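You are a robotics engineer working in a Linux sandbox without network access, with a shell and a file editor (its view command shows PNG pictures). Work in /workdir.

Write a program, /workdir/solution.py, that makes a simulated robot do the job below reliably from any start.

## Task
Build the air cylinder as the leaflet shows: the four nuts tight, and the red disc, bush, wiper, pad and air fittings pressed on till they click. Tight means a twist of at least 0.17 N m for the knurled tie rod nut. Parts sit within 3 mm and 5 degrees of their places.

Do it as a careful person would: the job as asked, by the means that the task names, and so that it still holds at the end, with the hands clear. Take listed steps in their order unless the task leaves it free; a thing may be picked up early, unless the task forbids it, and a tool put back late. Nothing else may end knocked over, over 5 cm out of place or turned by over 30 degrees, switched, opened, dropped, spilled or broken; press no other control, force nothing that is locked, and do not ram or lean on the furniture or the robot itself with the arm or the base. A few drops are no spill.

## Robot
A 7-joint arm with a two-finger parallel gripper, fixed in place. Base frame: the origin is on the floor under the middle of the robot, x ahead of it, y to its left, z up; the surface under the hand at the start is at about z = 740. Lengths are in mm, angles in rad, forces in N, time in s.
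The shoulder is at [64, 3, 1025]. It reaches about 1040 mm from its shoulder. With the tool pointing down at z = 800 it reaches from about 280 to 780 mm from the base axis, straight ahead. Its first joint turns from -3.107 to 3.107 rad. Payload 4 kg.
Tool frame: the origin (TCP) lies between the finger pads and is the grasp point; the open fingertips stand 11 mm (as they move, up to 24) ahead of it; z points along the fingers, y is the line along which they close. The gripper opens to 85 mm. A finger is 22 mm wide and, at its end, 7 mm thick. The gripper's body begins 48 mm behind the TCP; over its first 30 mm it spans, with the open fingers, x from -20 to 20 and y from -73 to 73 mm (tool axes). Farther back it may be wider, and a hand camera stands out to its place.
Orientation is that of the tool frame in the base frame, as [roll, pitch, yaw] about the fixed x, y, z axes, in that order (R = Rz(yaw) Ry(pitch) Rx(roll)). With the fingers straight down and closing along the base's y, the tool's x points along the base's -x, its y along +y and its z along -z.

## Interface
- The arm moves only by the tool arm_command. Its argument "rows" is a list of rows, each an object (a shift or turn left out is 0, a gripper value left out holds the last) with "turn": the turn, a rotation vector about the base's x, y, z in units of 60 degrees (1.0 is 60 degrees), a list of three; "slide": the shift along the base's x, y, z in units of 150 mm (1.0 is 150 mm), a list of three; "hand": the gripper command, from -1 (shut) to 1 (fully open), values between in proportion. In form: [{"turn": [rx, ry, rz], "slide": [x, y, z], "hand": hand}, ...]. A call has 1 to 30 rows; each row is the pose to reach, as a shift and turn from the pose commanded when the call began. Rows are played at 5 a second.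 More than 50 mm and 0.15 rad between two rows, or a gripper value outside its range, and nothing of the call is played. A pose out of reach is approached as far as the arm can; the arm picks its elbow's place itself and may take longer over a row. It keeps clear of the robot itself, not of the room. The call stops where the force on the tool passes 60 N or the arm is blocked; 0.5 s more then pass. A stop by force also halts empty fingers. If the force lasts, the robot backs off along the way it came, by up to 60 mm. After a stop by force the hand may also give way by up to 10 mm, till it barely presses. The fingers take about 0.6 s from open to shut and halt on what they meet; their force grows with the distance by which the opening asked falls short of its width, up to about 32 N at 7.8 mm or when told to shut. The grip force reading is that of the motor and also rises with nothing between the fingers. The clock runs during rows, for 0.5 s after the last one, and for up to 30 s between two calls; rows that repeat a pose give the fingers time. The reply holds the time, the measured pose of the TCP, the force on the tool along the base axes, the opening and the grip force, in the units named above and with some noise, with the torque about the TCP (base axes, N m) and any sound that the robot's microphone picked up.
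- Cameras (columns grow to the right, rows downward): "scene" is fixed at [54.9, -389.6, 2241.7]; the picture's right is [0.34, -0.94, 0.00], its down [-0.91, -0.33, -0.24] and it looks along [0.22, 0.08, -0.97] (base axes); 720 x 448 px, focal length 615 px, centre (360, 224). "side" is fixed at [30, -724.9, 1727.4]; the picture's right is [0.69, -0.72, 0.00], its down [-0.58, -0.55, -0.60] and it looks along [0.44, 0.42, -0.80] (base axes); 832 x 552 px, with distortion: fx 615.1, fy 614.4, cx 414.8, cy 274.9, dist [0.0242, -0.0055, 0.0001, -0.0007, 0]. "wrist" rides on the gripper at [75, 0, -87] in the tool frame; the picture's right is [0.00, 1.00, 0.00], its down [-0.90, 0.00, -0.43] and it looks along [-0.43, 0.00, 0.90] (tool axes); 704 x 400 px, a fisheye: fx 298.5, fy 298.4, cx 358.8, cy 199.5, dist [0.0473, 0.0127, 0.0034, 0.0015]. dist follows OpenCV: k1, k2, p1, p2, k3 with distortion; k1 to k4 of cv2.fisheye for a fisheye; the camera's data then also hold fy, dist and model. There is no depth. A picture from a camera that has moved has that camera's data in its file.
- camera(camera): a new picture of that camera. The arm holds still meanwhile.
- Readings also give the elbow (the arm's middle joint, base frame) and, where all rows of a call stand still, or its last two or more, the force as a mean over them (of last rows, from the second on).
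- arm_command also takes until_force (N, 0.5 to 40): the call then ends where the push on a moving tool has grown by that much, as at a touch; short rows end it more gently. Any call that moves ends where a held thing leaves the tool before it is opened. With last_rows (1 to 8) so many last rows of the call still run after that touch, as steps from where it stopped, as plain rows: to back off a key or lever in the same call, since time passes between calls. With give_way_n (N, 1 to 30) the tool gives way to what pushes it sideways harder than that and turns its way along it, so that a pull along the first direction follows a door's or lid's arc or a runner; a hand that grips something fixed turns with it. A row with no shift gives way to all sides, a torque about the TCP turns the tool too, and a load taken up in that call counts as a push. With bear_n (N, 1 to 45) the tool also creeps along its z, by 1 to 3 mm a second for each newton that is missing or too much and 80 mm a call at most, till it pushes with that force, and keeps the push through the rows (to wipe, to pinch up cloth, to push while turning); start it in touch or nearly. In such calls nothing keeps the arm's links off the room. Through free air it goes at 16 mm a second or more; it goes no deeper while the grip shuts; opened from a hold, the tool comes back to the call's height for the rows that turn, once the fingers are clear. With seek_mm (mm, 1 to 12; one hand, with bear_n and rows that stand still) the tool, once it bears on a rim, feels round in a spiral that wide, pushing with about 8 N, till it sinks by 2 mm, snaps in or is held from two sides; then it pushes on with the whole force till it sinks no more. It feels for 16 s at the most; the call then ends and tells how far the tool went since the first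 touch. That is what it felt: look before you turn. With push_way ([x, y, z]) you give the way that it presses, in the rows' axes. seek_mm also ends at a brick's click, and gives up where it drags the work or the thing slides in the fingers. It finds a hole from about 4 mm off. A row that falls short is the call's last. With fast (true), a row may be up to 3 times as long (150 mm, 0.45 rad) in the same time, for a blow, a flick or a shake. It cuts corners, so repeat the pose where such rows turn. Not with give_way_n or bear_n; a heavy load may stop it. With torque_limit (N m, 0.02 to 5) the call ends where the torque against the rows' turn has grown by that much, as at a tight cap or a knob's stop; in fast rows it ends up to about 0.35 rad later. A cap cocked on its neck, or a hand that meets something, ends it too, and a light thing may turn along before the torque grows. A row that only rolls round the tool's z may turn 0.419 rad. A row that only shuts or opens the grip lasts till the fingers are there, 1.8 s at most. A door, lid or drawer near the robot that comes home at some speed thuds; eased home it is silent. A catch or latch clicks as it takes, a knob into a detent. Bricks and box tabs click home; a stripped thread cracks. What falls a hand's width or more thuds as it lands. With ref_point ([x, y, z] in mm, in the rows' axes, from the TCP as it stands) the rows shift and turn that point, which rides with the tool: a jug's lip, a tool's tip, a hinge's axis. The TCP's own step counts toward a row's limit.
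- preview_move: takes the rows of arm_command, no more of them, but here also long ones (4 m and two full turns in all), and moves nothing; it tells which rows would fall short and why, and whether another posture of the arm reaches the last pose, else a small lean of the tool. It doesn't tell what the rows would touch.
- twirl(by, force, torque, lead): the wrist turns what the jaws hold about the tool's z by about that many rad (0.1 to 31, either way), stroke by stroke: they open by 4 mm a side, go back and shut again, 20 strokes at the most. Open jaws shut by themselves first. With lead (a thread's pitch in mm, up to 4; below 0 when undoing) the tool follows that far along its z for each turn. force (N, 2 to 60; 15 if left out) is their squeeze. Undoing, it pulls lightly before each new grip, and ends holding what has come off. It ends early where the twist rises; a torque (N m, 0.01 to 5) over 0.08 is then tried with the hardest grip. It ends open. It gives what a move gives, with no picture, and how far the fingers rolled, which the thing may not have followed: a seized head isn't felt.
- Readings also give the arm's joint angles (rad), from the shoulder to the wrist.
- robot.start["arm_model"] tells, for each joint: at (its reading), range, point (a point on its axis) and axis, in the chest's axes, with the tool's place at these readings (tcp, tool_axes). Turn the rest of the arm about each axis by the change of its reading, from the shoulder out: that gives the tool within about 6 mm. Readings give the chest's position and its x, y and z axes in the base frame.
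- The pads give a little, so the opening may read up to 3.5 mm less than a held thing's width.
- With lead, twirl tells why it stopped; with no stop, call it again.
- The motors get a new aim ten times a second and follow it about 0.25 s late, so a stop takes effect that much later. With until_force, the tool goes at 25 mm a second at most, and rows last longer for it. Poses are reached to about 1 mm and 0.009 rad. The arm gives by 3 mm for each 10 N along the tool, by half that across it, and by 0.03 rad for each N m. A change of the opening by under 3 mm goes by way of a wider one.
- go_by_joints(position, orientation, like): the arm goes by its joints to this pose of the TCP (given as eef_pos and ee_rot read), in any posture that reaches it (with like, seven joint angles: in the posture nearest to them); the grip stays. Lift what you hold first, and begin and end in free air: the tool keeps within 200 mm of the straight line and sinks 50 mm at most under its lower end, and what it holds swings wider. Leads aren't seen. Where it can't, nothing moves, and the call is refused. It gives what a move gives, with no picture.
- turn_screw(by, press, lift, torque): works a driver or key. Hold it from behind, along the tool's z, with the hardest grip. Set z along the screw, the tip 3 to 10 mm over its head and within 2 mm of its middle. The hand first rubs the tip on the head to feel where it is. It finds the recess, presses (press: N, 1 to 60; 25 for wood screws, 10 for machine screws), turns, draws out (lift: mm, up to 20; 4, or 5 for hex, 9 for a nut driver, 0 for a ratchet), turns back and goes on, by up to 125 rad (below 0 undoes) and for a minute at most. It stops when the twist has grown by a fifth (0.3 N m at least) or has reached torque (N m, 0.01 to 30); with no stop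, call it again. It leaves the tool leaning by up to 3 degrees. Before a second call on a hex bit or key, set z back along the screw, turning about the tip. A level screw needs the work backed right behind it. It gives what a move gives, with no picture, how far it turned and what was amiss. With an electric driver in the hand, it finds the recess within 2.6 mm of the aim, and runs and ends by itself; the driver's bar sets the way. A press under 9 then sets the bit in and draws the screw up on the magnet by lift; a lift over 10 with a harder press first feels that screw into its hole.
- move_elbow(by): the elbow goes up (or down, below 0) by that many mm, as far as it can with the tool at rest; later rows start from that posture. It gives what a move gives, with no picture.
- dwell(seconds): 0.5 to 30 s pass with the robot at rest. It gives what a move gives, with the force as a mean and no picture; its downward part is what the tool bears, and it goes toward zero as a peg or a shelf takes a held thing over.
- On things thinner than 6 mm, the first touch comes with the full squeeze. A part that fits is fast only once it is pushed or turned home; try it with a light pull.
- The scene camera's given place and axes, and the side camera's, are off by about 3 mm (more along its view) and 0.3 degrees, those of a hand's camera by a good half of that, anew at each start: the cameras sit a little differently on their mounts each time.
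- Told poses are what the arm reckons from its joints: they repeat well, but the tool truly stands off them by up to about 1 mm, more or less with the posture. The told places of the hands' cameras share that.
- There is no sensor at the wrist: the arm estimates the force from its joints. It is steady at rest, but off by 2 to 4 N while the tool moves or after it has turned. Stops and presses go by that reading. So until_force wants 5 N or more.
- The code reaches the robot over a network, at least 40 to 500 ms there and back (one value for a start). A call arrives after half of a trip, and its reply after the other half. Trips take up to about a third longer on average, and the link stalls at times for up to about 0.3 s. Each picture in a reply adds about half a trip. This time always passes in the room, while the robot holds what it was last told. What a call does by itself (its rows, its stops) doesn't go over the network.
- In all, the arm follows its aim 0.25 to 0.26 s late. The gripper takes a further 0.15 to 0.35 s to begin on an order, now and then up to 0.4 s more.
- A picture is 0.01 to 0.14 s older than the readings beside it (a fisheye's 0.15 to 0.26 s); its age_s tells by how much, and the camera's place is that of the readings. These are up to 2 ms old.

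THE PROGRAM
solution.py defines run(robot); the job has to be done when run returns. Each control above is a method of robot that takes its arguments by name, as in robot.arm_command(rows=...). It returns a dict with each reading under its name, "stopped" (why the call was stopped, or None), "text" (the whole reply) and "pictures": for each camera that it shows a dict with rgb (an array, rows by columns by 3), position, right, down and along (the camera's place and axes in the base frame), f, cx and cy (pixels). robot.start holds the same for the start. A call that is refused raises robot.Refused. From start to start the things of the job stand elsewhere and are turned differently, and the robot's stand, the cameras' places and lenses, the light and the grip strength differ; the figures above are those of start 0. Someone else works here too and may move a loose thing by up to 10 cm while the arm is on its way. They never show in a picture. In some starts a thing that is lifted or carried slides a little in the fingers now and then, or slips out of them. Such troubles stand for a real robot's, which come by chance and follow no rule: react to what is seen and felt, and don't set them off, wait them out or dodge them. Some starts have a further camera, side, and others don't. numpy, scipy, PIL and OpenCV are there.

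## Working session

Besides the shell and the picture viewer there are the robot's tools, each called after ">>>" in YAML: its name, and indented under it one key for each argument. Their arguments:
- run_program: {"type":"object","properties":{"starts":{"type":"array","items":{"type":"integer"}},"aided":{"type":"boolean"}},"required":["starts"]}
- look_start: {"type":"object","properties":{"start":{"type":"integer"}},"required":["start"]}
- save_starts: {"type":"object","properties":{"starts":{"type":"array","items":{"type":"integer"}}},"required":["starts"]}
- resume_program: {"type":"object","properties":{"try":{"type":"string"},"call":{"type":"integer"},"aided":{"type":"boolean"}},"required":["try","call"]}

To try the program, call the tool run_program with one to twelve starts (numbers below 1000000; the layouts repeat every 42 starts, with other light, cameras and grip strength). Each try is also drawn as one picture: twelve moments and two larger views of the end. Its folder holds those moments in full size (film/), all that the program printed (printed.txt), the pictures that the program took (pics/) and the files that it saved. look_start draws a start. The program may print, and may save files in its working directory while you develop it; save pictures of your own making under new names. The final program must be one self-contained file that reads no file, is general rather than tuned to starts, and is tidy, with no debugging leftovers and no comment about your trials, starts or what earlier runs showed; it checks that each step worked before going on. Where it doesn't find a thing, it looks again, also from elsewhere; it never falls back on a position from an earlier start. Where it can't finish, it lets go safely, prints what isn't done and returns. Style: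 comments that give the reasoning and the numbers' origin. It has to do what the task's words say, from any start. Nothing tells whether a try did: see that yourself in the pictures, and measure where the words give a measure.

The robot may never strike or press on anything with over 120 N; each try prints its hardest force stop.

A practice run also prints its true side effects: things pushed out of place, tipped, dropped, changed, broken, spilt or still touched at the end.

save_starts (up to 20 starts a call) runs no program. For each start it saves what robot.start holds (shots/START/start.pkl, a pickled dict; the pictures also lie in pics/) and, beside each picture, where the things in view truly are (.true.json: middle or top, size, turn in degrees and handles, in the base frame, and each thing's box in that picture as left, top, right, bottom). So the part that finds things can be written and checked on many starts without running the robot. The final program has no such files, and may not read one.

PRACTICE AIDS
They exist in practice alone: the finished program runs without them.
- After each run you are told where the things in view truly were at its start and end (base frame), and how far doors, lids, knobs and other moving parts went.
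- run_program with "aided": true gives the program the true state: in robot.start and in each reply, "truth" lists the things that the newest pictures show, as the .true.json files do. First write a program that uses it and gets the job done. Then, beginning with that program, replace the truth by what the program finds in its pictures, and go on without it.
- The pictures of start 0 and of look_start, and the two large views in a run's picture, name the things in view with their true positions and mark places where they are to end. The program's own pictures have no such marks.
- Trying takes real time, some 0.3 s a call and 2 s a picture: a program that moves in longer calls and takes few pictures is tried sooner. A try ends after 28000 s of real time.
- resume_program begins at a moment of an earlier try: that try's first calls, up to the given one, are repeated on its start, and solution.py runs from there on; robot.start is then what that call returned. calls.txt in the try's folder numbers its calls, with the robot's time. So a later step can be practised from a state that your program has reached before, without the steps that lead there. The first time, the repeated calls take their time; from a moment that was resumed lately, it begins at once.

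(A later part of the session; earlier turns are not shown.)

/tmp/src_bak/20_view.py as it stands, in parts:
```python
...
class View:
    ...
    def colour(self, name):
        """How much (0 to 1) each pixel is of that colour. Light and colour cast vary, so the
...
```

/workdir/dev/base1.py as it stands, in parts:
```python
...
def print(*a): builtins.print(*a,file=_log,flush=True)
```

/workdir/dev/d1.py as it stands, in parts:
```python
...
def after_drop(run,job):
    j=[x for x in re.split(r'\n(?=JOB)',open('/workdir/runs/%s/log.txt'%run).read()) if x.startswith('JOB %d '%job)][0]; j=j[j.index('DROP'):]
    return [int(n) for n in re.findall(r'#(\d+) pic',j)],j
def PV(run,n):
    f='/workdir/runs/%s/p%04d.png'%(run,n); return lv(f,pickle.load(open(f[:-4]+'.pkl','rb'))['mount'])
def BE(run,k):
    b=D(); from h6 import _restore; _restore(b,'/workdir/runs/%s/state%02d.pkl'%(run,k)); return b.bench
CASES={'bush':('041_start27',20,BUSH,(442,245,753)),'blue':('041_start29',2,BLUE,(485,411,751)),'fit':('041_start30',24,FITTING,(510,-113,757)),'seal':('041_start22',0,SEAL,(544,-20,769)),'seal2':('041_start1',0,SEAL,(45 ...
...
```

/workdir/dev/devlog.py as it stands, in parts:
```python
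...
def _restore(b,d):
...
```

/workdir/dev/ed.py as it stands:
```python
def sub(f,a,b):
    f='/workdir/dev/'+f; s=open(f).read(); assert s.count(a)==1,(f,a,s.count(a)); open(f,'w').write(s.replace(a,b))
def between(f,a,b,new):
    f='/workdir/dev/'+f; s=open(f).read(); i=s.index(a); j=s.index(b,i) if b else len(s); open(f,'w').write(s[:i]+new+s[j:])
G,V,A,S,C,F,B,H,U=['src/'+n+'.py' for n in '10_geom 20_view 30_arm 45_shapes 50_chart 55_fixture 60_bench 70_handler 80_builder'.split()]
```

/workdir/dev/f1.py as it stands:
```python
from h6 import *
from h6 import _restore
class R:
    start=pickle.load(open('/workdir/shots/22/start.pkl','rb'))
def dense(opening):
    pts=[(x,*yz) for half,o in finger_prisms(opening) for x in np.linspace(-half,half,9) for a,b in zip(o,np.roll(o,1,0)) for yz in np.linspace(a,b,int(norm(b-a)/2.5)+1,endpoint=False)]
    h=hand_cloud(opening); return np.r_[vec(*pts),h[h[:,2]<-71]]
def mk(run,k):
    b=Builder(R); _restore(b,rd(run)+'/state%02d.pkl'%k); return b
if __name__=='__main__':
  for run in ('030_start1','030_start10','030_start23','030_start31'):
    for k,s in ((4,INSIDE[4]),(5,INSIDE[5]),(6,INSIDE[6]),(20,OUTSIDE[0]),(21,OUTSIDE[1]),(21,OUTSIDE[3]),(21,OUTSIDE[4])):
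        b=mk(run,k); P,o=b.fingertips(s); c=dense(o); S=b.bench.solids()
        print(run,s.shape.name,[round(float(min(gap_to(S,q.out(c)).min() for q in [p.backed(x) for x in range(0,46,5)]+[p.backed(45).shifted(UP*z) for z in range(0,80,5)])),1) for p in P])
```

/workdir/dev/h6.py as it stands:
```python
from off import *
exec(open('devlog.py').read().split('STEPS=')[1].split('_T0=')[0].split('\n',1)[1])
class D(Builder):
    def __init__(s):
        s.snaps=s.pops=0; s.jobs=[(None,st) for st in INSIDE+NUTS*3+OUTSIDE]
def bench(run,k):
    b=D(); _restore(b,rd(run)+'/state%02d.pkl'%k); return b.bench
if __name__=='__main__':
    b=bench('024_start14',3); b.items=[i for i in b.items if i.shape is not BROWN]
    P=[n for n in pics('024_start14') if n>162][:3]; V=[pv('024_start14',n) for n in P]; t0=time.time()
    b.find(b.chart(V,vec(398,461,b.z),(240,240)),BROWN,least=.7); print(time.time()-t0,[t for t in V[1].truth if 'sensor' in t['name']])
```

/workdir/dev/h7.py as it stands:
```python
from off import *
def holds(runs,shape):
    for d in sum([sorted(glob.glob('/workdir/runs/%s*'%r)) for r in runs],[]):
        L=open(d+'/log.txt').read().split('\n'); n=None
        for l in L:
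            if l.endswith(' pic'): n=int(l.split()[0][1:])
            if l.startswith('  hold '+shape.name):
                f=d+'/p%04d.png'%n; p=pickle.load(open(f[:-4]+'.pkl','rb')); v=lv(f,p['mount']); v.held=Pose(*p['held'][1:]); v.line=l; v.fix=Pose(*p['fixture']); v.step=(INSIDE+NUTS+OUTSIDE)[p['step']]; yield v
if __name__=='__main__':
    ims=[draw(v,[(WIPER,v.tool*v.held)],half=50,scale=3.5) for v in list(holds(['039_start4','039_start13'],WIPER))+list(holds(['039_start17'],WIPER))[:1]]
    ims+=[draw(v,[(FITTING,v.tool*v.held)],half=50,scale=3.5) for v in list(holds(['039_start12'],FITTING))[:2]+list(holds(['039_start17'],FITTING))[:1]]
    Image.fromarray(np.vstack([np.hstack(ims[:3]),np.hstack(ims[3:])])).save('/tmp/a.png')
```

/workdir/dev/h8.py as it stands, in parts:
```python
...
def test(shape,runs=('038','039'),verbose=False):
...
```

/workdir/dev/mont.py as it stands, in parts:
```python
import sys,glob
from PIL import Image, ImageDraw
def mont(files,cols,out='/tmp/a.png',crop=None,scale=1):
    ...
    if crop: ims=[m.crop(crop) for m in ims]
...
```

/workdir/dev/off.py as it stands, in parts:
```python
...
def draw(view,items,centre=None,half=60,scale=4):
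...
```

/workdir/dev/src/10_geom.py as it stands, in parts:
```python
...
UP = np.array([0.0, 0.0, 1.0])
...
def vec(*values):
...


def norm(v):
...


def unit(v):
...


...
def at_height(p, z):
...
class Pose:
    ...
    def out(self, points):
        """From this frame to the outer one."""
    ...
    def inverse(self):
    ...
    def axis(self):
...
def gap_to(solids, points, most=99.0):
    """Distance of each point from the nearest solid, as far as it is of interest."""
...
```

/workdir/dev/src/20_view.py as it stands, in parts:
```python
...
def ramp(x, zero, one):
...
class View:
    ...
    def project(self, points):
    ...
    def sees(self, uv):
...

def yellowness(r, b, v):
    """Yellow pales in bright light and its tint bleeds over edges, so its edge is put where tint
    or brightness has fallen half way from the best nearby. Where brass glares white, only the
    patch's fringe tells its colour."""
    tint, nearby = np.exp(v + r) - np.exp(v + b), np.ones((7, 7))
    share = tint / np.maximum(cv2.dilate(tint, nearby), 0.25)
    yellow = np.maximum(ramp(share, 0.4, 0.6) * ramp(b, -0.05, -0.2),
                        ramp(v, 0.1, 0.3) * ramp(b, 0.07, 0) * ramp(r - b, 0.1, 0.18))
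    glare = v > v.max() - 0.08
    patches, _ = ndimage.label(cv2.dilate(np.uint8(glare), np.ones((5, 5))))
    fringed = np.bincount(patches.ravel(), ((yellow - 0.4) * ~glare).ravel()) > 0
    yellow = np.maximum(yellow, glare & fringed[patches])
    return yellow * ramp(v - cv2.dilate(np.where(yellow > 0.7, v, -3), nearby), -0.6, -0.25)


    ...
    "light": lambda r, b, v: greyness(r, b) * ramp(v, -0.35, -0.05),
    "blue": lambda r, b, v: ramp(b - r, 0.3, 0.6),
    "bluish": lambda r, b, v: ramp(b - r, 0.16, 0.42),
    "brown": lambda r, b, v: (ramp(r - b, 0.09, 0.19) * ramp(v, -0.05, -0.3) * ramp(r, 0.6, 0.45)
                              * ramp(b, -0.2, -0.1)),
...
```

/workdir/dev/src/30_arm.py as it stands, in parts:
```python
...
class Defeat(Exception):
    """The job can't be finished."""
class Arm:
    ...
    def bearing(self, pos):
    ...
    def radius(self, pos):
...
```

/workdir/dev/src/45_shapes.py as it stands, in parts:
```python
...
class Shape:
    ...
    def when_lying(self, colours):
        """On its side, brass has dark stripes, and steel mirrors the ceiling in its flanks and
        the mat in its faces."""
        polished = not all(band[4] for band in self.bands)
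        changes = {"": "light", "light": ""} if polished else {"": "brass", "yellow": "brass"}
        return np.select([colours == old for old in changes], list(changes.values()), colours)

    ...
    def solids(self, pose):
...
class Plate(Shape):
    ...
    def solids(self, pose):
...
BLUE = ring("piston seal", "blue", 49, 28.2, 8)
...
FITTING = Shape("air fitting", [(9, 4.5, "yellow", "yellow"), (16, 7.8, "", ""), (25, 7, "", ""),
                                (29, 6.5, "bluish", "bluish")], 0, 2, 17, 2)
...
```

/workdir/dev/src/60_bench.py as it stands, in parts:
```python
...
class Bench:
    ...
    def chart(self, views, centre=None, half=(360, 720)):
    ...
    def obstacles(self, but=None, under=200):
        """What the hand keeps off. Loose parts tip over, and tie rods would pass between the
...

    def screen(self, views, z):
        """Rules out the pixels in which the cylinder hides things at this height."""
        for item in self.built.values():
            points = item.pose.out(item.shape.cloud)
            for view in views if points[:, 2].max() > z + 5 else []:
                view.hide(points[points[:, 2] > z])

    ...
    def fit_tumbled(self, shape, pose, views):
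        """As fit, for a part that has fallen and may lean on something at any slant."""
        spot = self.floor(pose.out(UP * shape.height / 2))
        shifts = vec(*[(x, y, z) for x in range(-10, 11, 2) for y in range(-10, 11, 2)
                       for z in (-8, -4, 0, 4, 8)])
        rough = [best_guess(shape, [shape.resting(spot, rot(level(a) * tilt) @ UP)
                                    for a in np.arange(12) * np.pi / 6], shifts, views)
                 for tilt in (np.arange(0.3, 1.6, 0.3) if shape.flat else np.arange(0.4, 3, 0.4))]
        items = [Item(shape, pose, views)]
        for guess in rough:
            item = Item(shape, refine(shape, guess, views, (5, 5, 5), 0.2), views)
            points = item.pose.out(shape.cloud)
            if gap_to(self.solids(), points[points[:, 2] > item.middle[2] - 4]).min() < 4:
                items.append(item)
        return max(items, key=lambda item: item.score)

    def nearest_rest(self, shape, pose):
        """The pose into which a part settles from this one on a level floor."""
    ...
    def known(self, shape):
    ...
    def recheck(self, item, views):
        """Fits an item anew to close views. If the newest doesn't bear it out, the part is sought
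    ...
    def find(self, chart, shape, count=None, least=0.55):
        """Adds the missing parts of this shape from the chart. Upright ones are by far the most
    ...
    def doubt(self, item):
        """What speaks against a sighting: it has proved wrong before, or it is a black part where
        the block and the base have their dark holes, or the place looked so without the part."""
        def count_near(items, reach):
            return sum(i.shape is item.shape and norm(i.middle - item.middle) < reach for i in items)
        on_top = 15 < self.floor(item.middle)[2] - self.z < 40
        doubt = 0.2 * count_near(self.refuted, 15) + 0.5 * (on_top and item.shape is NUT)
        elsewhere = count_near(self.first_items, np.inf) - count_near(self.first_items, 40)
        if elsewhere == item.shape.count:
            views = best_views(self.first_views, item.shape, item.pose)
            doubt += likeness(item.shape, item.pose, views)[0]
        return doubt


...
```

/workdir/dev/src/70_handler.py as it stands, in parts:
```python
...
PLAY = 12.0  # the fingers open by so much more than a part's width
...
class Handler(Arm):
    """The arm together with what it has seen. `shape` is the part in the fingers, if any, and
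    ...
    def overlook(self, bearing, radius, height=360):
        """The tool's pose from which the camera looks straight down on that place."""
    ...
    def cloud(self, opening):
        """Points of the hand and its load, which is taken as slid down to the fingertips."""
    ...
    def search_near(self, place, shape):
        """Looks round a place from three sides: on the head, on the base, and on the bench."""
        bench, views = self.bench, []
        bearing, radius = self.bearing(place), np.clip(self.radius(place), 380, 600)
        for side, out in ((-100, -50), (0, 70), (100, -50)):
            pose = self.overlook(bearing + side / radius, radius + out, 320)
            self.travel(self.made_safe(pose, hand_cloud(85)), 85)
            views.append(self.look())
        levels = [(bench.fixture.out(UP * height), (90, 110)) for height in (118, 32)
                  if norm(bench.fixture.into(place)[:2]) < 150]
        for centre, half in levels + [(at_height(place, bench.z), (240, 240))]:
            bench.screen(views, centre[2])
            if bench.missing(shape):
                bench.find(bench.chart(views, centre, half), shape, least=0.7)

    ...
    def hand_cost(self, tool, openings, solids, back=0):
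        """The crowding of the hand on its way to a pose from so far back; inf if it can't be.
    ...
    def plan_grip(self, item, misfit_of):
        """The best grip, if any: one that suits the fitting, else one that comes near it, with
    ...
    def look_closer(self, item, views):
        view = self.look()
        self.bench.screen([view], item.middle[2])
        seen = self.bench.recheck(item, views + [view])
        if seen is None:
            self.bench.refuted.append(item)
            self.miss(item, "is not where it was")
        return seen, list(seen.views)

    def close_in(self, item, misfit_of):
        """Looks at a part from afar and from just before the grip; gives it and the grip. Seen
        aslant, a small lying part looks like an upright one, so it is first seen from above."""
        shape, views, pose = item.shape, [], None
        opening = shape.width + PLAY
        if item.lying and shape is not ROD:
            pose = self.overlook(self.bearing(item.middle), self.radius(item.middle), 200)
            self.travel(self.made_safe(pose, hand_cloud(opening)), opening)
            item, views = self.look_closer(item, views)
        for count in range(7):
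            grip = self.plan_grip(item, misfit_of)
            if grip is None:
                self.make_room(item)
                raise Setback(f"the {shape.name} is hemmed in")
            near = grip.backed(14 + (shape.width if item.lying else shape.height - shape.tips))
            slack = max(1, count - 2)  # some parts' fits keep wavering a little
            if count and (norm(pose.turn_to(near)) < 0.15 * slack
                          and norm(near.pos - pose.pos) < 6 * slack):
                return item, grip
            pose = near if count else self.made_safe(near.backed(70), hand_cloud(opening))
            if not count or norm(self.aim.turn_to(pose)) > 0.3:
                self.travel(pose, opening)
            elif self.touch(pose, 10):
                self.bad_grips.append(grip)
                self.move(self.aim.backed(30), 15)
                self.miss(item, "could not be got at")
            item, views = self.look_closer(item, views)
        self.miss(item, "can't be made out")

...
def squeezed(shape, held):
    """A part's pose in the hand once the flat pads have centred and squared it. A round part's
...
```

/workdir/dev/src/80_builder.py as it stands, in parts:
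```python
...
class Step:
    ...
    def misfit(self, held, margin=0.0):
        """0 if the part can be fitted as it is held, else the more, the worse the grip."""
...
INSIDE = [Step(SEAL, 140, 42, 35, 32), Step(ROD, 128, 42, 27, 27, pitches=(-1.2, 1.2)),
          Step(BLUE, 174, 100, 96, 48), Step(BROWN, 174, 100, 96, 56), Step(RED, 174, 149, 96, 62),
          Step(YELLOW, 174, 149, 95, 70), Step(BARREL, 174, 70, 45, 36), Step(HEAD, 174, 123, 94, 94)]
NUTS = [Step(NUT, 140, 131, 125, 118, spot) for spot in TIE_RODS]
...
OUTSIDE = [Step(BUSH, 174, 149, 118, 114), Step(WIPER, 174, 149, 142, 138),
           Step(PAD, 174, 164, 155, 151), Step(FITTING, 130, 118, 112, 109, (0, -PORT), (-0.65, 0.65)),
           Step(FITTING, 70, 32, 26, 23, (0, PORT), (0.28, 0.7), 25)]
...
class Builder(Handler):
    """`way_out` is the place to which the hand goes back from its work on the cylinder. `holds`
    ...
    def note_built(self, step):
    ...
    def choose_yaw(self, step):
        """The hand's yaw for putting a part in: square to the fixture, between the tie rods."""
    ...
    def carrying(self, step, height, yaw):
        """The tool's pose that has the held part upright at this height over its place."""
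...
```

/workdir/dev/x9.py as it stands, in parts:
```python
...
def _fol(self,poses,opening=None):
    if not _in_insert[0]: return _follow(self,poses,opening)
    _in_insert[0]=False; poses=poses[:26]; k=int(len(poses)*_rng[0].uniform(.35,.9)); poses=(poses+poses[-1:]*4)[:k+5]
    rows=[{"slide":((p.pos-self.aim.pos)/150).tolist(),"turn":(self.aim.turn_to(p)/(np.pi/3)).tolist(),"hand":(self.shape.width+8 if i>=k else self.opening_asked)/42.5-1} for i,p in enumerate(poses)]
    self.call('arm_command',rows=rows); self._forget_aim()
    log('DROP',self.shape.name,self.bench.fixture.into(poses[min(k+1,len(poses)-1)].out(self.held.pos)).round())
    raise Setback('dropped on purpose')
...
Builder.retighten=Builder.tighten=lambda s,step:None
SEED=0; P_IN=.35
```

View /tmp/b.png

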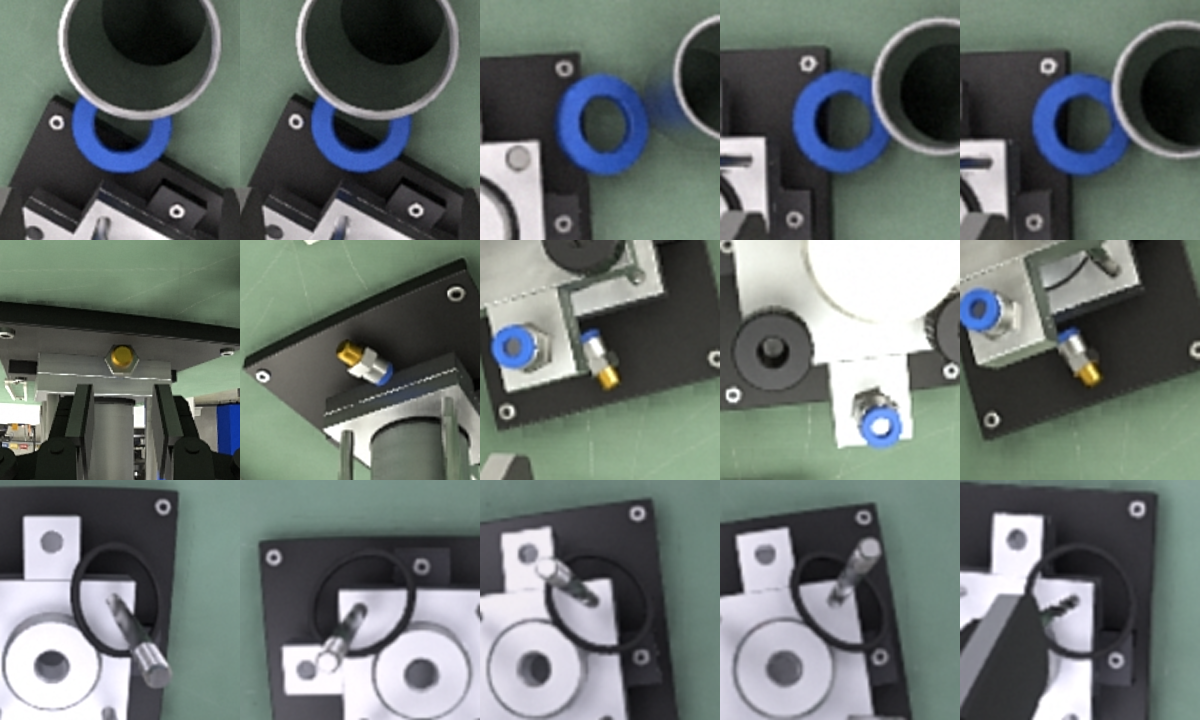

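```bash
cd /workdir/dev && python - <<'E'
from ed import *
sub(B,'''    def screen(self, views, z):
        """Rules out the pixels in which the cylinder hides things at this height."""
        for item in self.built.values():
''','''    def screen(self, views, z, loose=()):
        """Rules out the pixels where the cylinder or these parts hide things at this height."""
        for item in [*self.built.values(), *loose]:
''')
sub(H,'bench.screen(views, centre[2])','bench.screen(views, centre[2], bench.items)')
sub(H,'self.bench.screen([view], item.middle[2])','self.bench.screen([view], item.middle[2], set(self.bench.items) - {item})')
sub(H,'''            pose = self.overlook(self.bearing(item.middle), self.radius(item.middle), 200)
''','''            out = at_height(item.middle - self.bench.fixture.pos, 0)
            eye = item.middle + unit(out) * max(0, 140 - norm(out))  # past the head's overhang
            pose = self.overlook(self.bearing(eye), self.radius(eye), 200)
''')
E
./lc 041_start30 'JOB 24' 'JOB 25' | sed -n 7,40p | grep -v "find \(cyl\|press\|ret\|sens\|rod\|cush\|nut\|piston rod\)"; cat > d5.py <<'E'
from d4 import *
off.log=print
run,job,sh,c=CASES['fit']; c=vec(*c); N,j=after_drop(run,job); print(N[:8])
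b=BE(run,job); b.items=[]; V=[PV(run,n) for n in N[:3]]
for z in (118,32,0):
    b.screen(V,b.z+z)
    print([round(float(v.sees(v.project(c+FITTING.cloud[:,[0,2,1]]-[0,14,0])).mean()),2) for v in V])
    b.find(b.chart(V,b.fixture.out(UP*z),(90,110)),sh,1,0.7)
run,job,sh,c=CASES['blue']; b=BE(run,job); b.items=[i for i in b.items if i.shape is not sh]
it=b.find(b.chart([PV(run,n) for n in (87,89,91)],vec(485,411,b.z),(90,90)),sh,1)[0]
v=PV(run,93); b.screen([v],it.middle[2],set(b.items)-{it}); b.recheck(it,[v])
E
python d5.py
```

```text
HELD air fitting [14.61 -0. 40.83] pitch 0.370
 #1053 15 [518.3, -103.8, 955.8] y-1.13 l0.00 0.37 o 21.6 0.1 t 2729.7 ['heard: thud']
DROP air fitting [ 5. -74. 160.]
SETBACK dropped on purpose
 find air fitting 0.31/0.22@541,-45,125,90 0.29/0.16@545,-37,125,89 0.16/0.07@476,-49,125,90
 find air fitting 0.64/0.45@509,-111,17,90 0.42/0.32@504,-109,10,75 0.41/0.29@498,-87,17,99
 find air fitting 0.68/0.46@509,-111,17,90 0.61/0.49@509,-110,14,85 0.40/0.19@508,-97,24,0
 find air fitting 0.64/0.46@509,-106,9,72 0.56/0.28@503,-100,24,0 0.49/0.28@507,-109,17,90
 TRUTH [510.0, -113.0, 757.0] fix [ 0. -63.7] foot 6.0 tilt 90 yaw 16.0
 recheck air fitting 1 [ 496.85 -104.71 764.15]  tilt 0.0 s 0.05 True
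 find air fitting 0.69/0.38@509,-112,17,90 0.48/0.41@509,-112,17,91 0.37/0.20@497,-107,24,0
 TRUTH [510.0, -113.0, 757.0] fix [ 0. -63.7] foot 6.0 tilt 90 yaw 16.0
 recheck air fitting 2 [ 509.25 -112.4 757.47]  tilt 90.0 s 0.34 True
 find air fitting 
SETBACK the air fitting is not where it was
 find air fitting 0.39/0.29@521,-14,125,90 0.11/0.00@488,-138,7,90 -0.03/0.00@476,-148,14,180
 find air fitting 0.59/0.55@509,-112,17,90 0.47/0.35@501,-87,17,97 0.31/0.31@501,-108,24,0
 find air fitting 0.59/0.36@499,-100,24,0 0.59/0.55@509,-112,17,90 0.56/0.63@511,-109,8,80
 find air fitting 0.85/0.67@505,-101,29,44 0.49/0.41@506,-108,24,0 0.33/0.32@508,-109,17,90
 TRUTH [510.0, -113.0, 757.0] fix [ 0. -63.7] foot 6.0 tilt 90 yaw 16.0
 recheck air fitting 1 [501.17 -95.61 763.42]  tilt 47.4 s 0.02 True
 find air fitting 
SETBACK the air fitting is not where it was
 find air fitting 0.14/0.00@480,-134,7,90 0.12/0.00@471,-119,17,89 -0.02/0.09@519,-112,17,90
 find air fitting 0.64/0.56@509,-111,17,90 0.47/0.32@502,-87,17,97 0.31/0.41@507,-112,15,90
 find air fitting 0.62/0.57@509,-111,17,90 0.51/0.58@511,-109,9,82 0.45/0.33@502,-87,17,97
 find air fitting 0.78/0.81@508,-107,14,51 0.37/0.35@508,-110,17,90 0.29/0.39@514,-122,24,179
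NOTE shove inf None
SETBACK the air fitting can't be reached
 find air fitting 0.13/0.00@488,-131,7,90 0.12/0.00@472,-120,17,89 0.10/0.00@471,-132,24,0
 find air fitting 0.58/0.54@509,-112,17,89 0.42/0.30@501,-88,17,96 0.04/0.25@501,-108,24,0
 find air fitting 0.77/0.63@505,-94,14,40 0.57/0.54@509,-112,17,89 0.43/0.31@501,-88,17,97
 find air fitting 0.61/0.64@505,-101,29,45 0.36/0.36@509,-111,17,90 0.23/0.37@513,-122,24,179
 TRUTH [510.0, -113.0, 757.0] fix [ 0. -63.7] foot 6.0 tilt 90 yaw 16.0
[1059, 1061, 1063, 1065, 1067, 1069, 1071, 1073]
[1.0, 1.0, 1.0]
   find air fitting 0.35/0.22@541,-45,125,90 0.30/0.16@545,-37,125,89 0.18/0.07@476,-49,125,90
[1.0, 1.0, 0.0]
   find air fitting 0.64/0.45@509,-111,17,90 0.43/0.29@498,-87,17,99 0.42/0.32@504,-109,10,75
[1.0, 1.0, 0.0]
   find air fitting 0.72/0.60@511,-108,9,81 0.69/0.46@509,-111,17,90 0.53/0.32@503,-99,24,0
   find piston seal 0.84/0.51@485,409,10,17 0.68/0.44@485,410,16,14
  recheck piston seal 1 [484.31 409.26 751.12] moved [-1.43 -0.72  0.21] tilt 18.3 s 0.38 True
   find piston seal 
```

```bash
cd /workdir/dev && cat >> d5.py <<'E'
def pair(v,sh,pose,cols,mm):
    c=pose.out(UP*sh.height/2); h=int(mm*300/norm(v.pos-c)); a=cv2.resize(draw(v,[(sh,pose)],c,h,150/h),(300,300)); keep=v.rgb
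    v.rgb=np.dstack([v.colours[k]*v.clear for k in cols]); a=np.vstack([a,cv2.resize(draw(v,[(sh,pose)],c,h,150/h),(300,300))]); v.rgb=keep; return a
ims=[pair(w,sh,it.pose,['blue']*3,38) for w in (v,it.views[0])]
run,job,sh,c=CASES['fit']; b=BE(run,job); b.items=[]; it=b.find(b.chart(V,b.fixture.out(UP*32),(90,110)),sh,1,0.6)[0]
ims+=[pair(w,sh,it.pose,['yellow','light','bluish'],24) for w in it.views[:2]]
Image.fromarray(np.hstack(ims)).save('/tmp/b.png')
E
python d5.py >/dev/null
```

```text
(no output)
```

View /tmp/b.png

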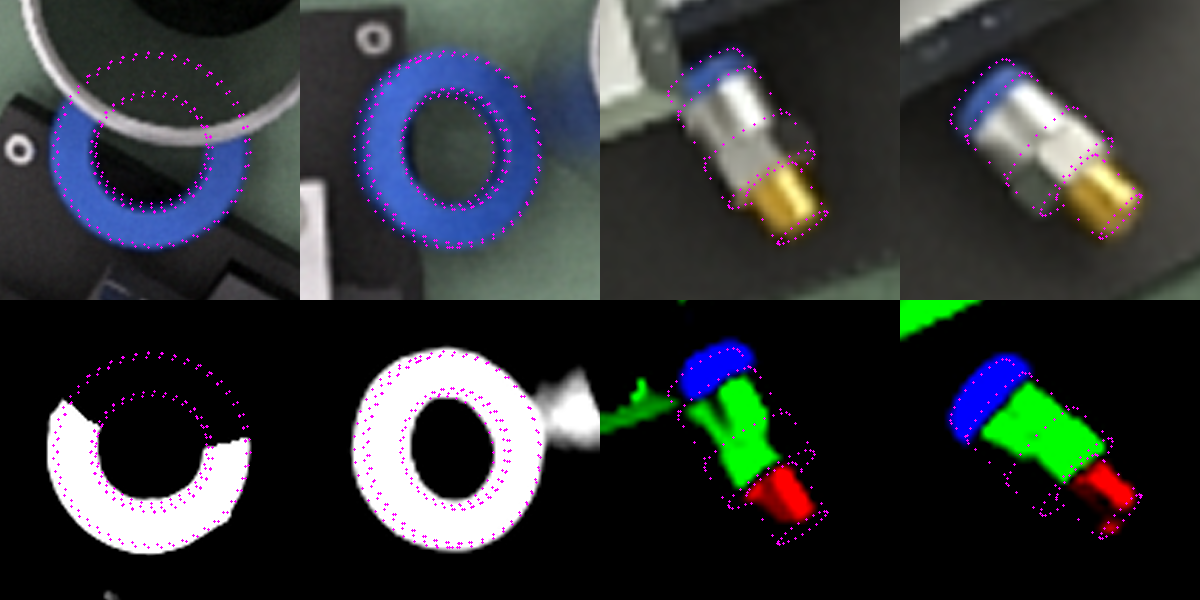

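```bash
cd /workdir/dev && cat > r1.py <<'E'
import h8,h9
from h8 import *
for s in (BLUE,FITTING): test(s,('039','040')); h9.rc(s,('039','040'))
E
python r1.py | cut -c1-220; python - <<'E'
from ed import *
sub(V,'''    "blue": lambda r, b, v: ramp(b - r, 0.3, 0.6),
    "bluish": lambda r, b, v: ramp(b - r, 0.16, 0.42),
''','''    "blue": lambda r, b, v: ramp(b - r, 0.3, 0.6) * ramp(tint_share(b, r, v), 0.2, 0.4),
    "bluish": lambda r, b, v: ramp(b - r, 0.16, 0.42) * ramp(tint_share(b, r, v), 0.2, 0.4),
''')
sub(V,'''def yellowness(r, b, v):
    """Yellow pales in bright light and its tint bleeds over edges, so its edge is put where tint
    or brightness has fallen half way from the best nearby. Where brass glares white, only the
    patch's fringe tells its colour."""
    tint, nearby = np.exp(v + r) - np.exp(v + b), np.ones((7, 7))
    share = tint / np.maximum(cv2.dilate(tint, nearby), 0.25)
    yellow = np.maximum(ramp(share, 0.4, 0.6) * ramp(b, -0.05, -0.2),
''','''def best_nearby(image):
    return cv2.dilate(image, np.ones((7, 7)))


def tint_share(strong, weak, v):
    """A tint bleeds over edges, most of all onto dark ground. This is what is left of it."""
    tint = np.exp(v + strong) - np.exp(v + weak)
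    return tint / np.maximum(best_nearby(tint), 0.25)


def yellowness(r, b, v):
    """Yellow pales in bright light, so its edge is put where tint or brightness has fallen half
    way. Where brass glares white, only the patch's fringe tells its colour."""
    yellow = np.maximum(ramp(tint_share(r, b, v), 0.4, 0.6) * ramp(b, -0.05, -0.2),
''')
sub(V,'cv2.dilate(np.where(yellow > 0.7, v, -3), nearby)','best_nearby(np.where(yellow > 0.7, v, -3))')
sub(S,'''        changes = {"": "light", "light": ""} if polished else {"": "brass", "yellow": "brass"}
''','''        changes = {"yellow": "brass", **({"": "light", "light": ""} if polished else {"": "brass"})}
''')
sub(B,'''            points = item.pose.out(shape.cloud)
            if gap_to(self.solids(), points[points[:, 2] > item.middle[2] - 4]).min() < 4:
                items.append(item)
''','''            points = item.pose.out(shape.cloud)
            gaps, heights = gap_to(self.solids(), points), points[:, 2]
            propped = gaps[heights > item.middle[2] - 4].min() < 4
            if propped and np.minimum(gaps, heights - self.z)[heights < item.middle[2]].min() < 4:
                items.append(item)
''')
sub(B,'''        """What speaks against a sighting: it has proved wrong before, or it is a black part where
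        the block and the base have their dark holes, or the place looked so without the part."""
''','''        """What speaks against a sighting: it has proved wrong before, it is a black part where
        the block and the base have their dark holes, it lies sunk in a support, or the place
        looked so without the part."""
''')
sub(B,'''        elsewhere = count_near''','''        if item.pose.axis[2] < 0.9 and not item.shape.flat and gap_to(self.low, item.middle) < 3:
            doubt += 0.3
        elsewhere = count_near''')
E
python r1.py | cut -c1-220; python d5.py
```

```text
piston seal      n=16 mean 0.97 min 0.94 leads -0.08 -0.26
piston seal 24 mean 0.72 [(0.38, '039_start9/p0117'), (0.44, '039_start9/p0103'), (0.59, '040_start20/p0079'), (0.61, '039_start9/p0119'), (0.67, '039_start9/p0105')]
    040_start20/p0516.png   hold air fitting | [ 0.3 -0.   0. ] 0.00 s=0.28 | [-0.   0.1  3.8] 0.00 s=0.50 | [-20.6   0.1   6.3] -0.62 s=0.33 NOTE
air fitting      n=36 mean 0.82 min 0.28 leads 0.22 0.05
air fitting 76 mean 0.88 [(0.0, '039_start12/p0506'), (0.0, '039_start17/p0611'), (0.0, '040_start20/p0531'), (0.71, '040_start11/p0559'), (0.71, '040_start24/p0584')]
piston seal      n=16 mean 0.97 min 0.95 leads -0.09 -0.26
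piston seal 24 mean 0.77 [(0.59, '039_start9/p0117'), (0.61, '039_start9/p0103'), (0.69, '040_start20/p0079'), (0.71, '040_start15/p0075'), (0.72, '039_start13/p0079')]
    040_start20/p0516.png   hold air fitting | [ 0.3 -0.   0. ] 0.00 s=0.29 | [-0.   0.1  3.8] 0.00 s=0.50 | [-20.6   0.1   6.3] -0.62 s=0.34 NOTE
air fitting      n=36 mean 0.82 min 0.29 leads 0.21 0.05
air fitting 76 mean 0.89 [(0.0, '039_start12/p0506'), (0.0, '039_start17/p0611'), (0.0, '040_start20/p0531'), (0.69, '040_start24/p0584'), (0.75, '040_start20/p0529')]
[1059, 1061, 1063, 1065, 1067, 1069, 1071, 1073]
[1.0, 1.0, 1.0]
   find air fitting 0.35/0.22@541,-45,125,90 0.30/0.16@545,-37,125,89 0.18/0.07@476,-49,125,90
[1.0, 1.0, 0.0]
   find air fitting 0.80/0.58@509,-111,17,90 0.41/0.35@506,-113,14,111 0.32/0.16@502,-109,24,0
[1.0, 1.0, 0.0]
   find air fitting 
   find piston seal 0.96/0.62@485,409,10,17 0.96/0.72@485,409,14,20
  recheck piston seal 1 [484.31 409.23 751.12] moved [-1.44 -0.76  0.21] tilt 18.3 s 0.60 False
   find air fitting 0.80/0.58@509,-111,17,90 0.41/0.35@506,-113,14,111 0.32/0.16@502,-109,24,0
```

```bash
cd /workdir/dev && cat > r2.py <<'E'
from d1 import *
from f1 import mk
import off; off.log=lambda *a:None
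ST=INSIDE+NUTS+OUTSIDE
t0=time.time(); worst={}
for d in sorted(glob.glob('/workdir/runs/0[34][0189]_start*')):
    run=d[14:]
    if run[:3] not in('038','039','040','041') or not os.path.exists(d+'/state00.pkl'): continue
    b=Builder(__import__('f1').R); from h6 import _restore; _restore(b,d+'/state00.pkl'); out=[]
    for s in ST:
        K=b.bench.known(s.shape)
        if not K: out.append('%s missing'%s.shape.name); b.note_built(s); continue
        it=K[0]; g=b.plan_grip(it,s.misfit)
        if g is None: out.append('%s NONE'%s.shape.name)
        else:
            c=b.hand_cost(g,(s.shape.width,s.shape.width+PLAY),b.bench.obstacles(it,0),60)
            b.shape,b.held=s.shape,squeezed(s.shape,g.inverse()*it.pose); m=s.misfit(b.held)
            if c>2 or m: out.append('%s c%.1f m%.1f'%(s.shape.name.split()[-1],c,m))
        b.bench.items.remove(it)
        if g is not None and not m and s.shape.round:
            y=b.choose_yaw(s); c=b.hand_cost(b.carrying(s,s.release,y),[s.shape.width+PLAY],b.bench.solids(),30); k=ST.index(s); worst[k]=round(max(worst.get(k,0),float(c)),1)
        b.shape=None; b.note_built(s)
    print(run,out,flush=True)
print(worst,time.time()-t0)
E
python r2.py
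```

```text
038_start0 ['rod c1.6 m1.0', 'ring c0.0 m0.1', 'head c0.0 m0.1']
038_start11 ['rod c0.0 m1.0', 'nut c0.0 m0.1', 'nut c0.0 m0.4']
038_start14 ['seal c0.4 m0.1', 'seal c0.0 m0.1', 'ring c0.0 m0.2', 'nut c0.0 m0.4']
038_start2 ['barrel c0.0 m0.3']
038_start3 ['ring c1.1 m0.1', 'head c0.0 m0.1', 'nut c0.0 m0.1']
038_start31 ['seal c0.0 m0.1', 'ring c0.0 m0.2', 'head c0.0 m0.1']
038_start4 ['rod c0.0 m1.0', 'ring c0.0 m0.4', 'barrel c0.0 m0.1']
038_start5 ['pad c0.0 m0.1']
039_start12 ['barrel c0.0 m0.1', 'head c0.0 m0.1', 'bush c0.0 m0.1']
039_start13 ['ring c0.0 m0.1', 'barrel c0.0 m0.1', 'head c0.0 m0.1']
039_start17 ['head c0.0 m0.1', 'nut c0.0 m0.1']
039_start18 ['nut c0.0 m0.1']
039_start4 ['rod c0.0 m1.0', 'ring c0.0 m0.4', 'barrel c0.0 m0.1']
039_start6 ['ring c0.0 m0.2', 'head c0.0 m0.1', 'bush c0.0 m0.1']
039_start7 ['barrel c0.0 m0.2']
039_start8 ['head c0.0 m0.1']
039_start9 ['ring c0.0 m0.1', 'barrel c0.0 m0.1', 'head c0.0 m0.1']
040_start11 ['rod c0.0 m1.0', 'nut c0.0 m0.1', 'nut c0.0 m0.4']
040_start15 []
040_start16 ['head c0.0 m0.1']
040_start19 ['head c0.0 m0.1']
040_start20 ['bush c0.0 m0.1']
040_start21 ['head c0.0 m0.1']
040_start24 ['ring c0.0 m0.2', 'barrel c0.0 m0.1', 'head c0.0 m0.1']
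040_start25 ['head c0.0 m0.1', 'nut c0.0 m0.1']
040_start26 ['bush c0.0 m0.1']
040_start8 ['head c0.0 m0.1']
041_start1 ['ring c0.0 m0.1']
041_start2 ['barrel c0.0 m0.3']
041_start22 []
041_start27 ['ring c0.0 m0.1', 'head c0.0 m0.1', 'nut c0.0 m1.6', 'pad c0.0 m0.1']
041_start28 []
041_start29 ['ring c0.0 m0.1', 'head c0.0 m0.1']
041_start30 ['head c0.0 m0.1']
041_start5 ['pad c0.0 m0.1']
{0: 1.4, 2: 0.8, 3: 0.7, 4: 0.8, 6: 0.1, 8: 0, 9: 0, 10: 0, 11: 0, 12: 0, 13: 0.0, 14: 0, 15: 0, 16: 0, 5: 0.5, 1: 0} 223.81845355033875
```

```bash
cd /workdir/dev && sed -i 's/uniform(.35,.9)/uniform(0,.65)/; s/^SEED=0; P_IN=.35/SEED=1; P_IN=.5/' x9.py && cat >> x9.py <<'E'
_cnt=Counter(); _sb=Handler.search_bench; _rec=Builder.recover
def _sb2(self,r,sh):
    _cnt['s',CUR[0]]+=1
    if _cnt['s',CUR[0]]>2: raise Defeat('cap on surveys')
    _sb(self,r,sh)
def _rec2(self,step):
    _cnt['r',step]+=1; _rec(self,step)
    if _cnt['r',step]>6: raise Defeat('cap on setbacks')
Handler.search_bench=_sb2; Builder.recover=_rec2
E
./mk x9.py
```

```text
(no output)
```

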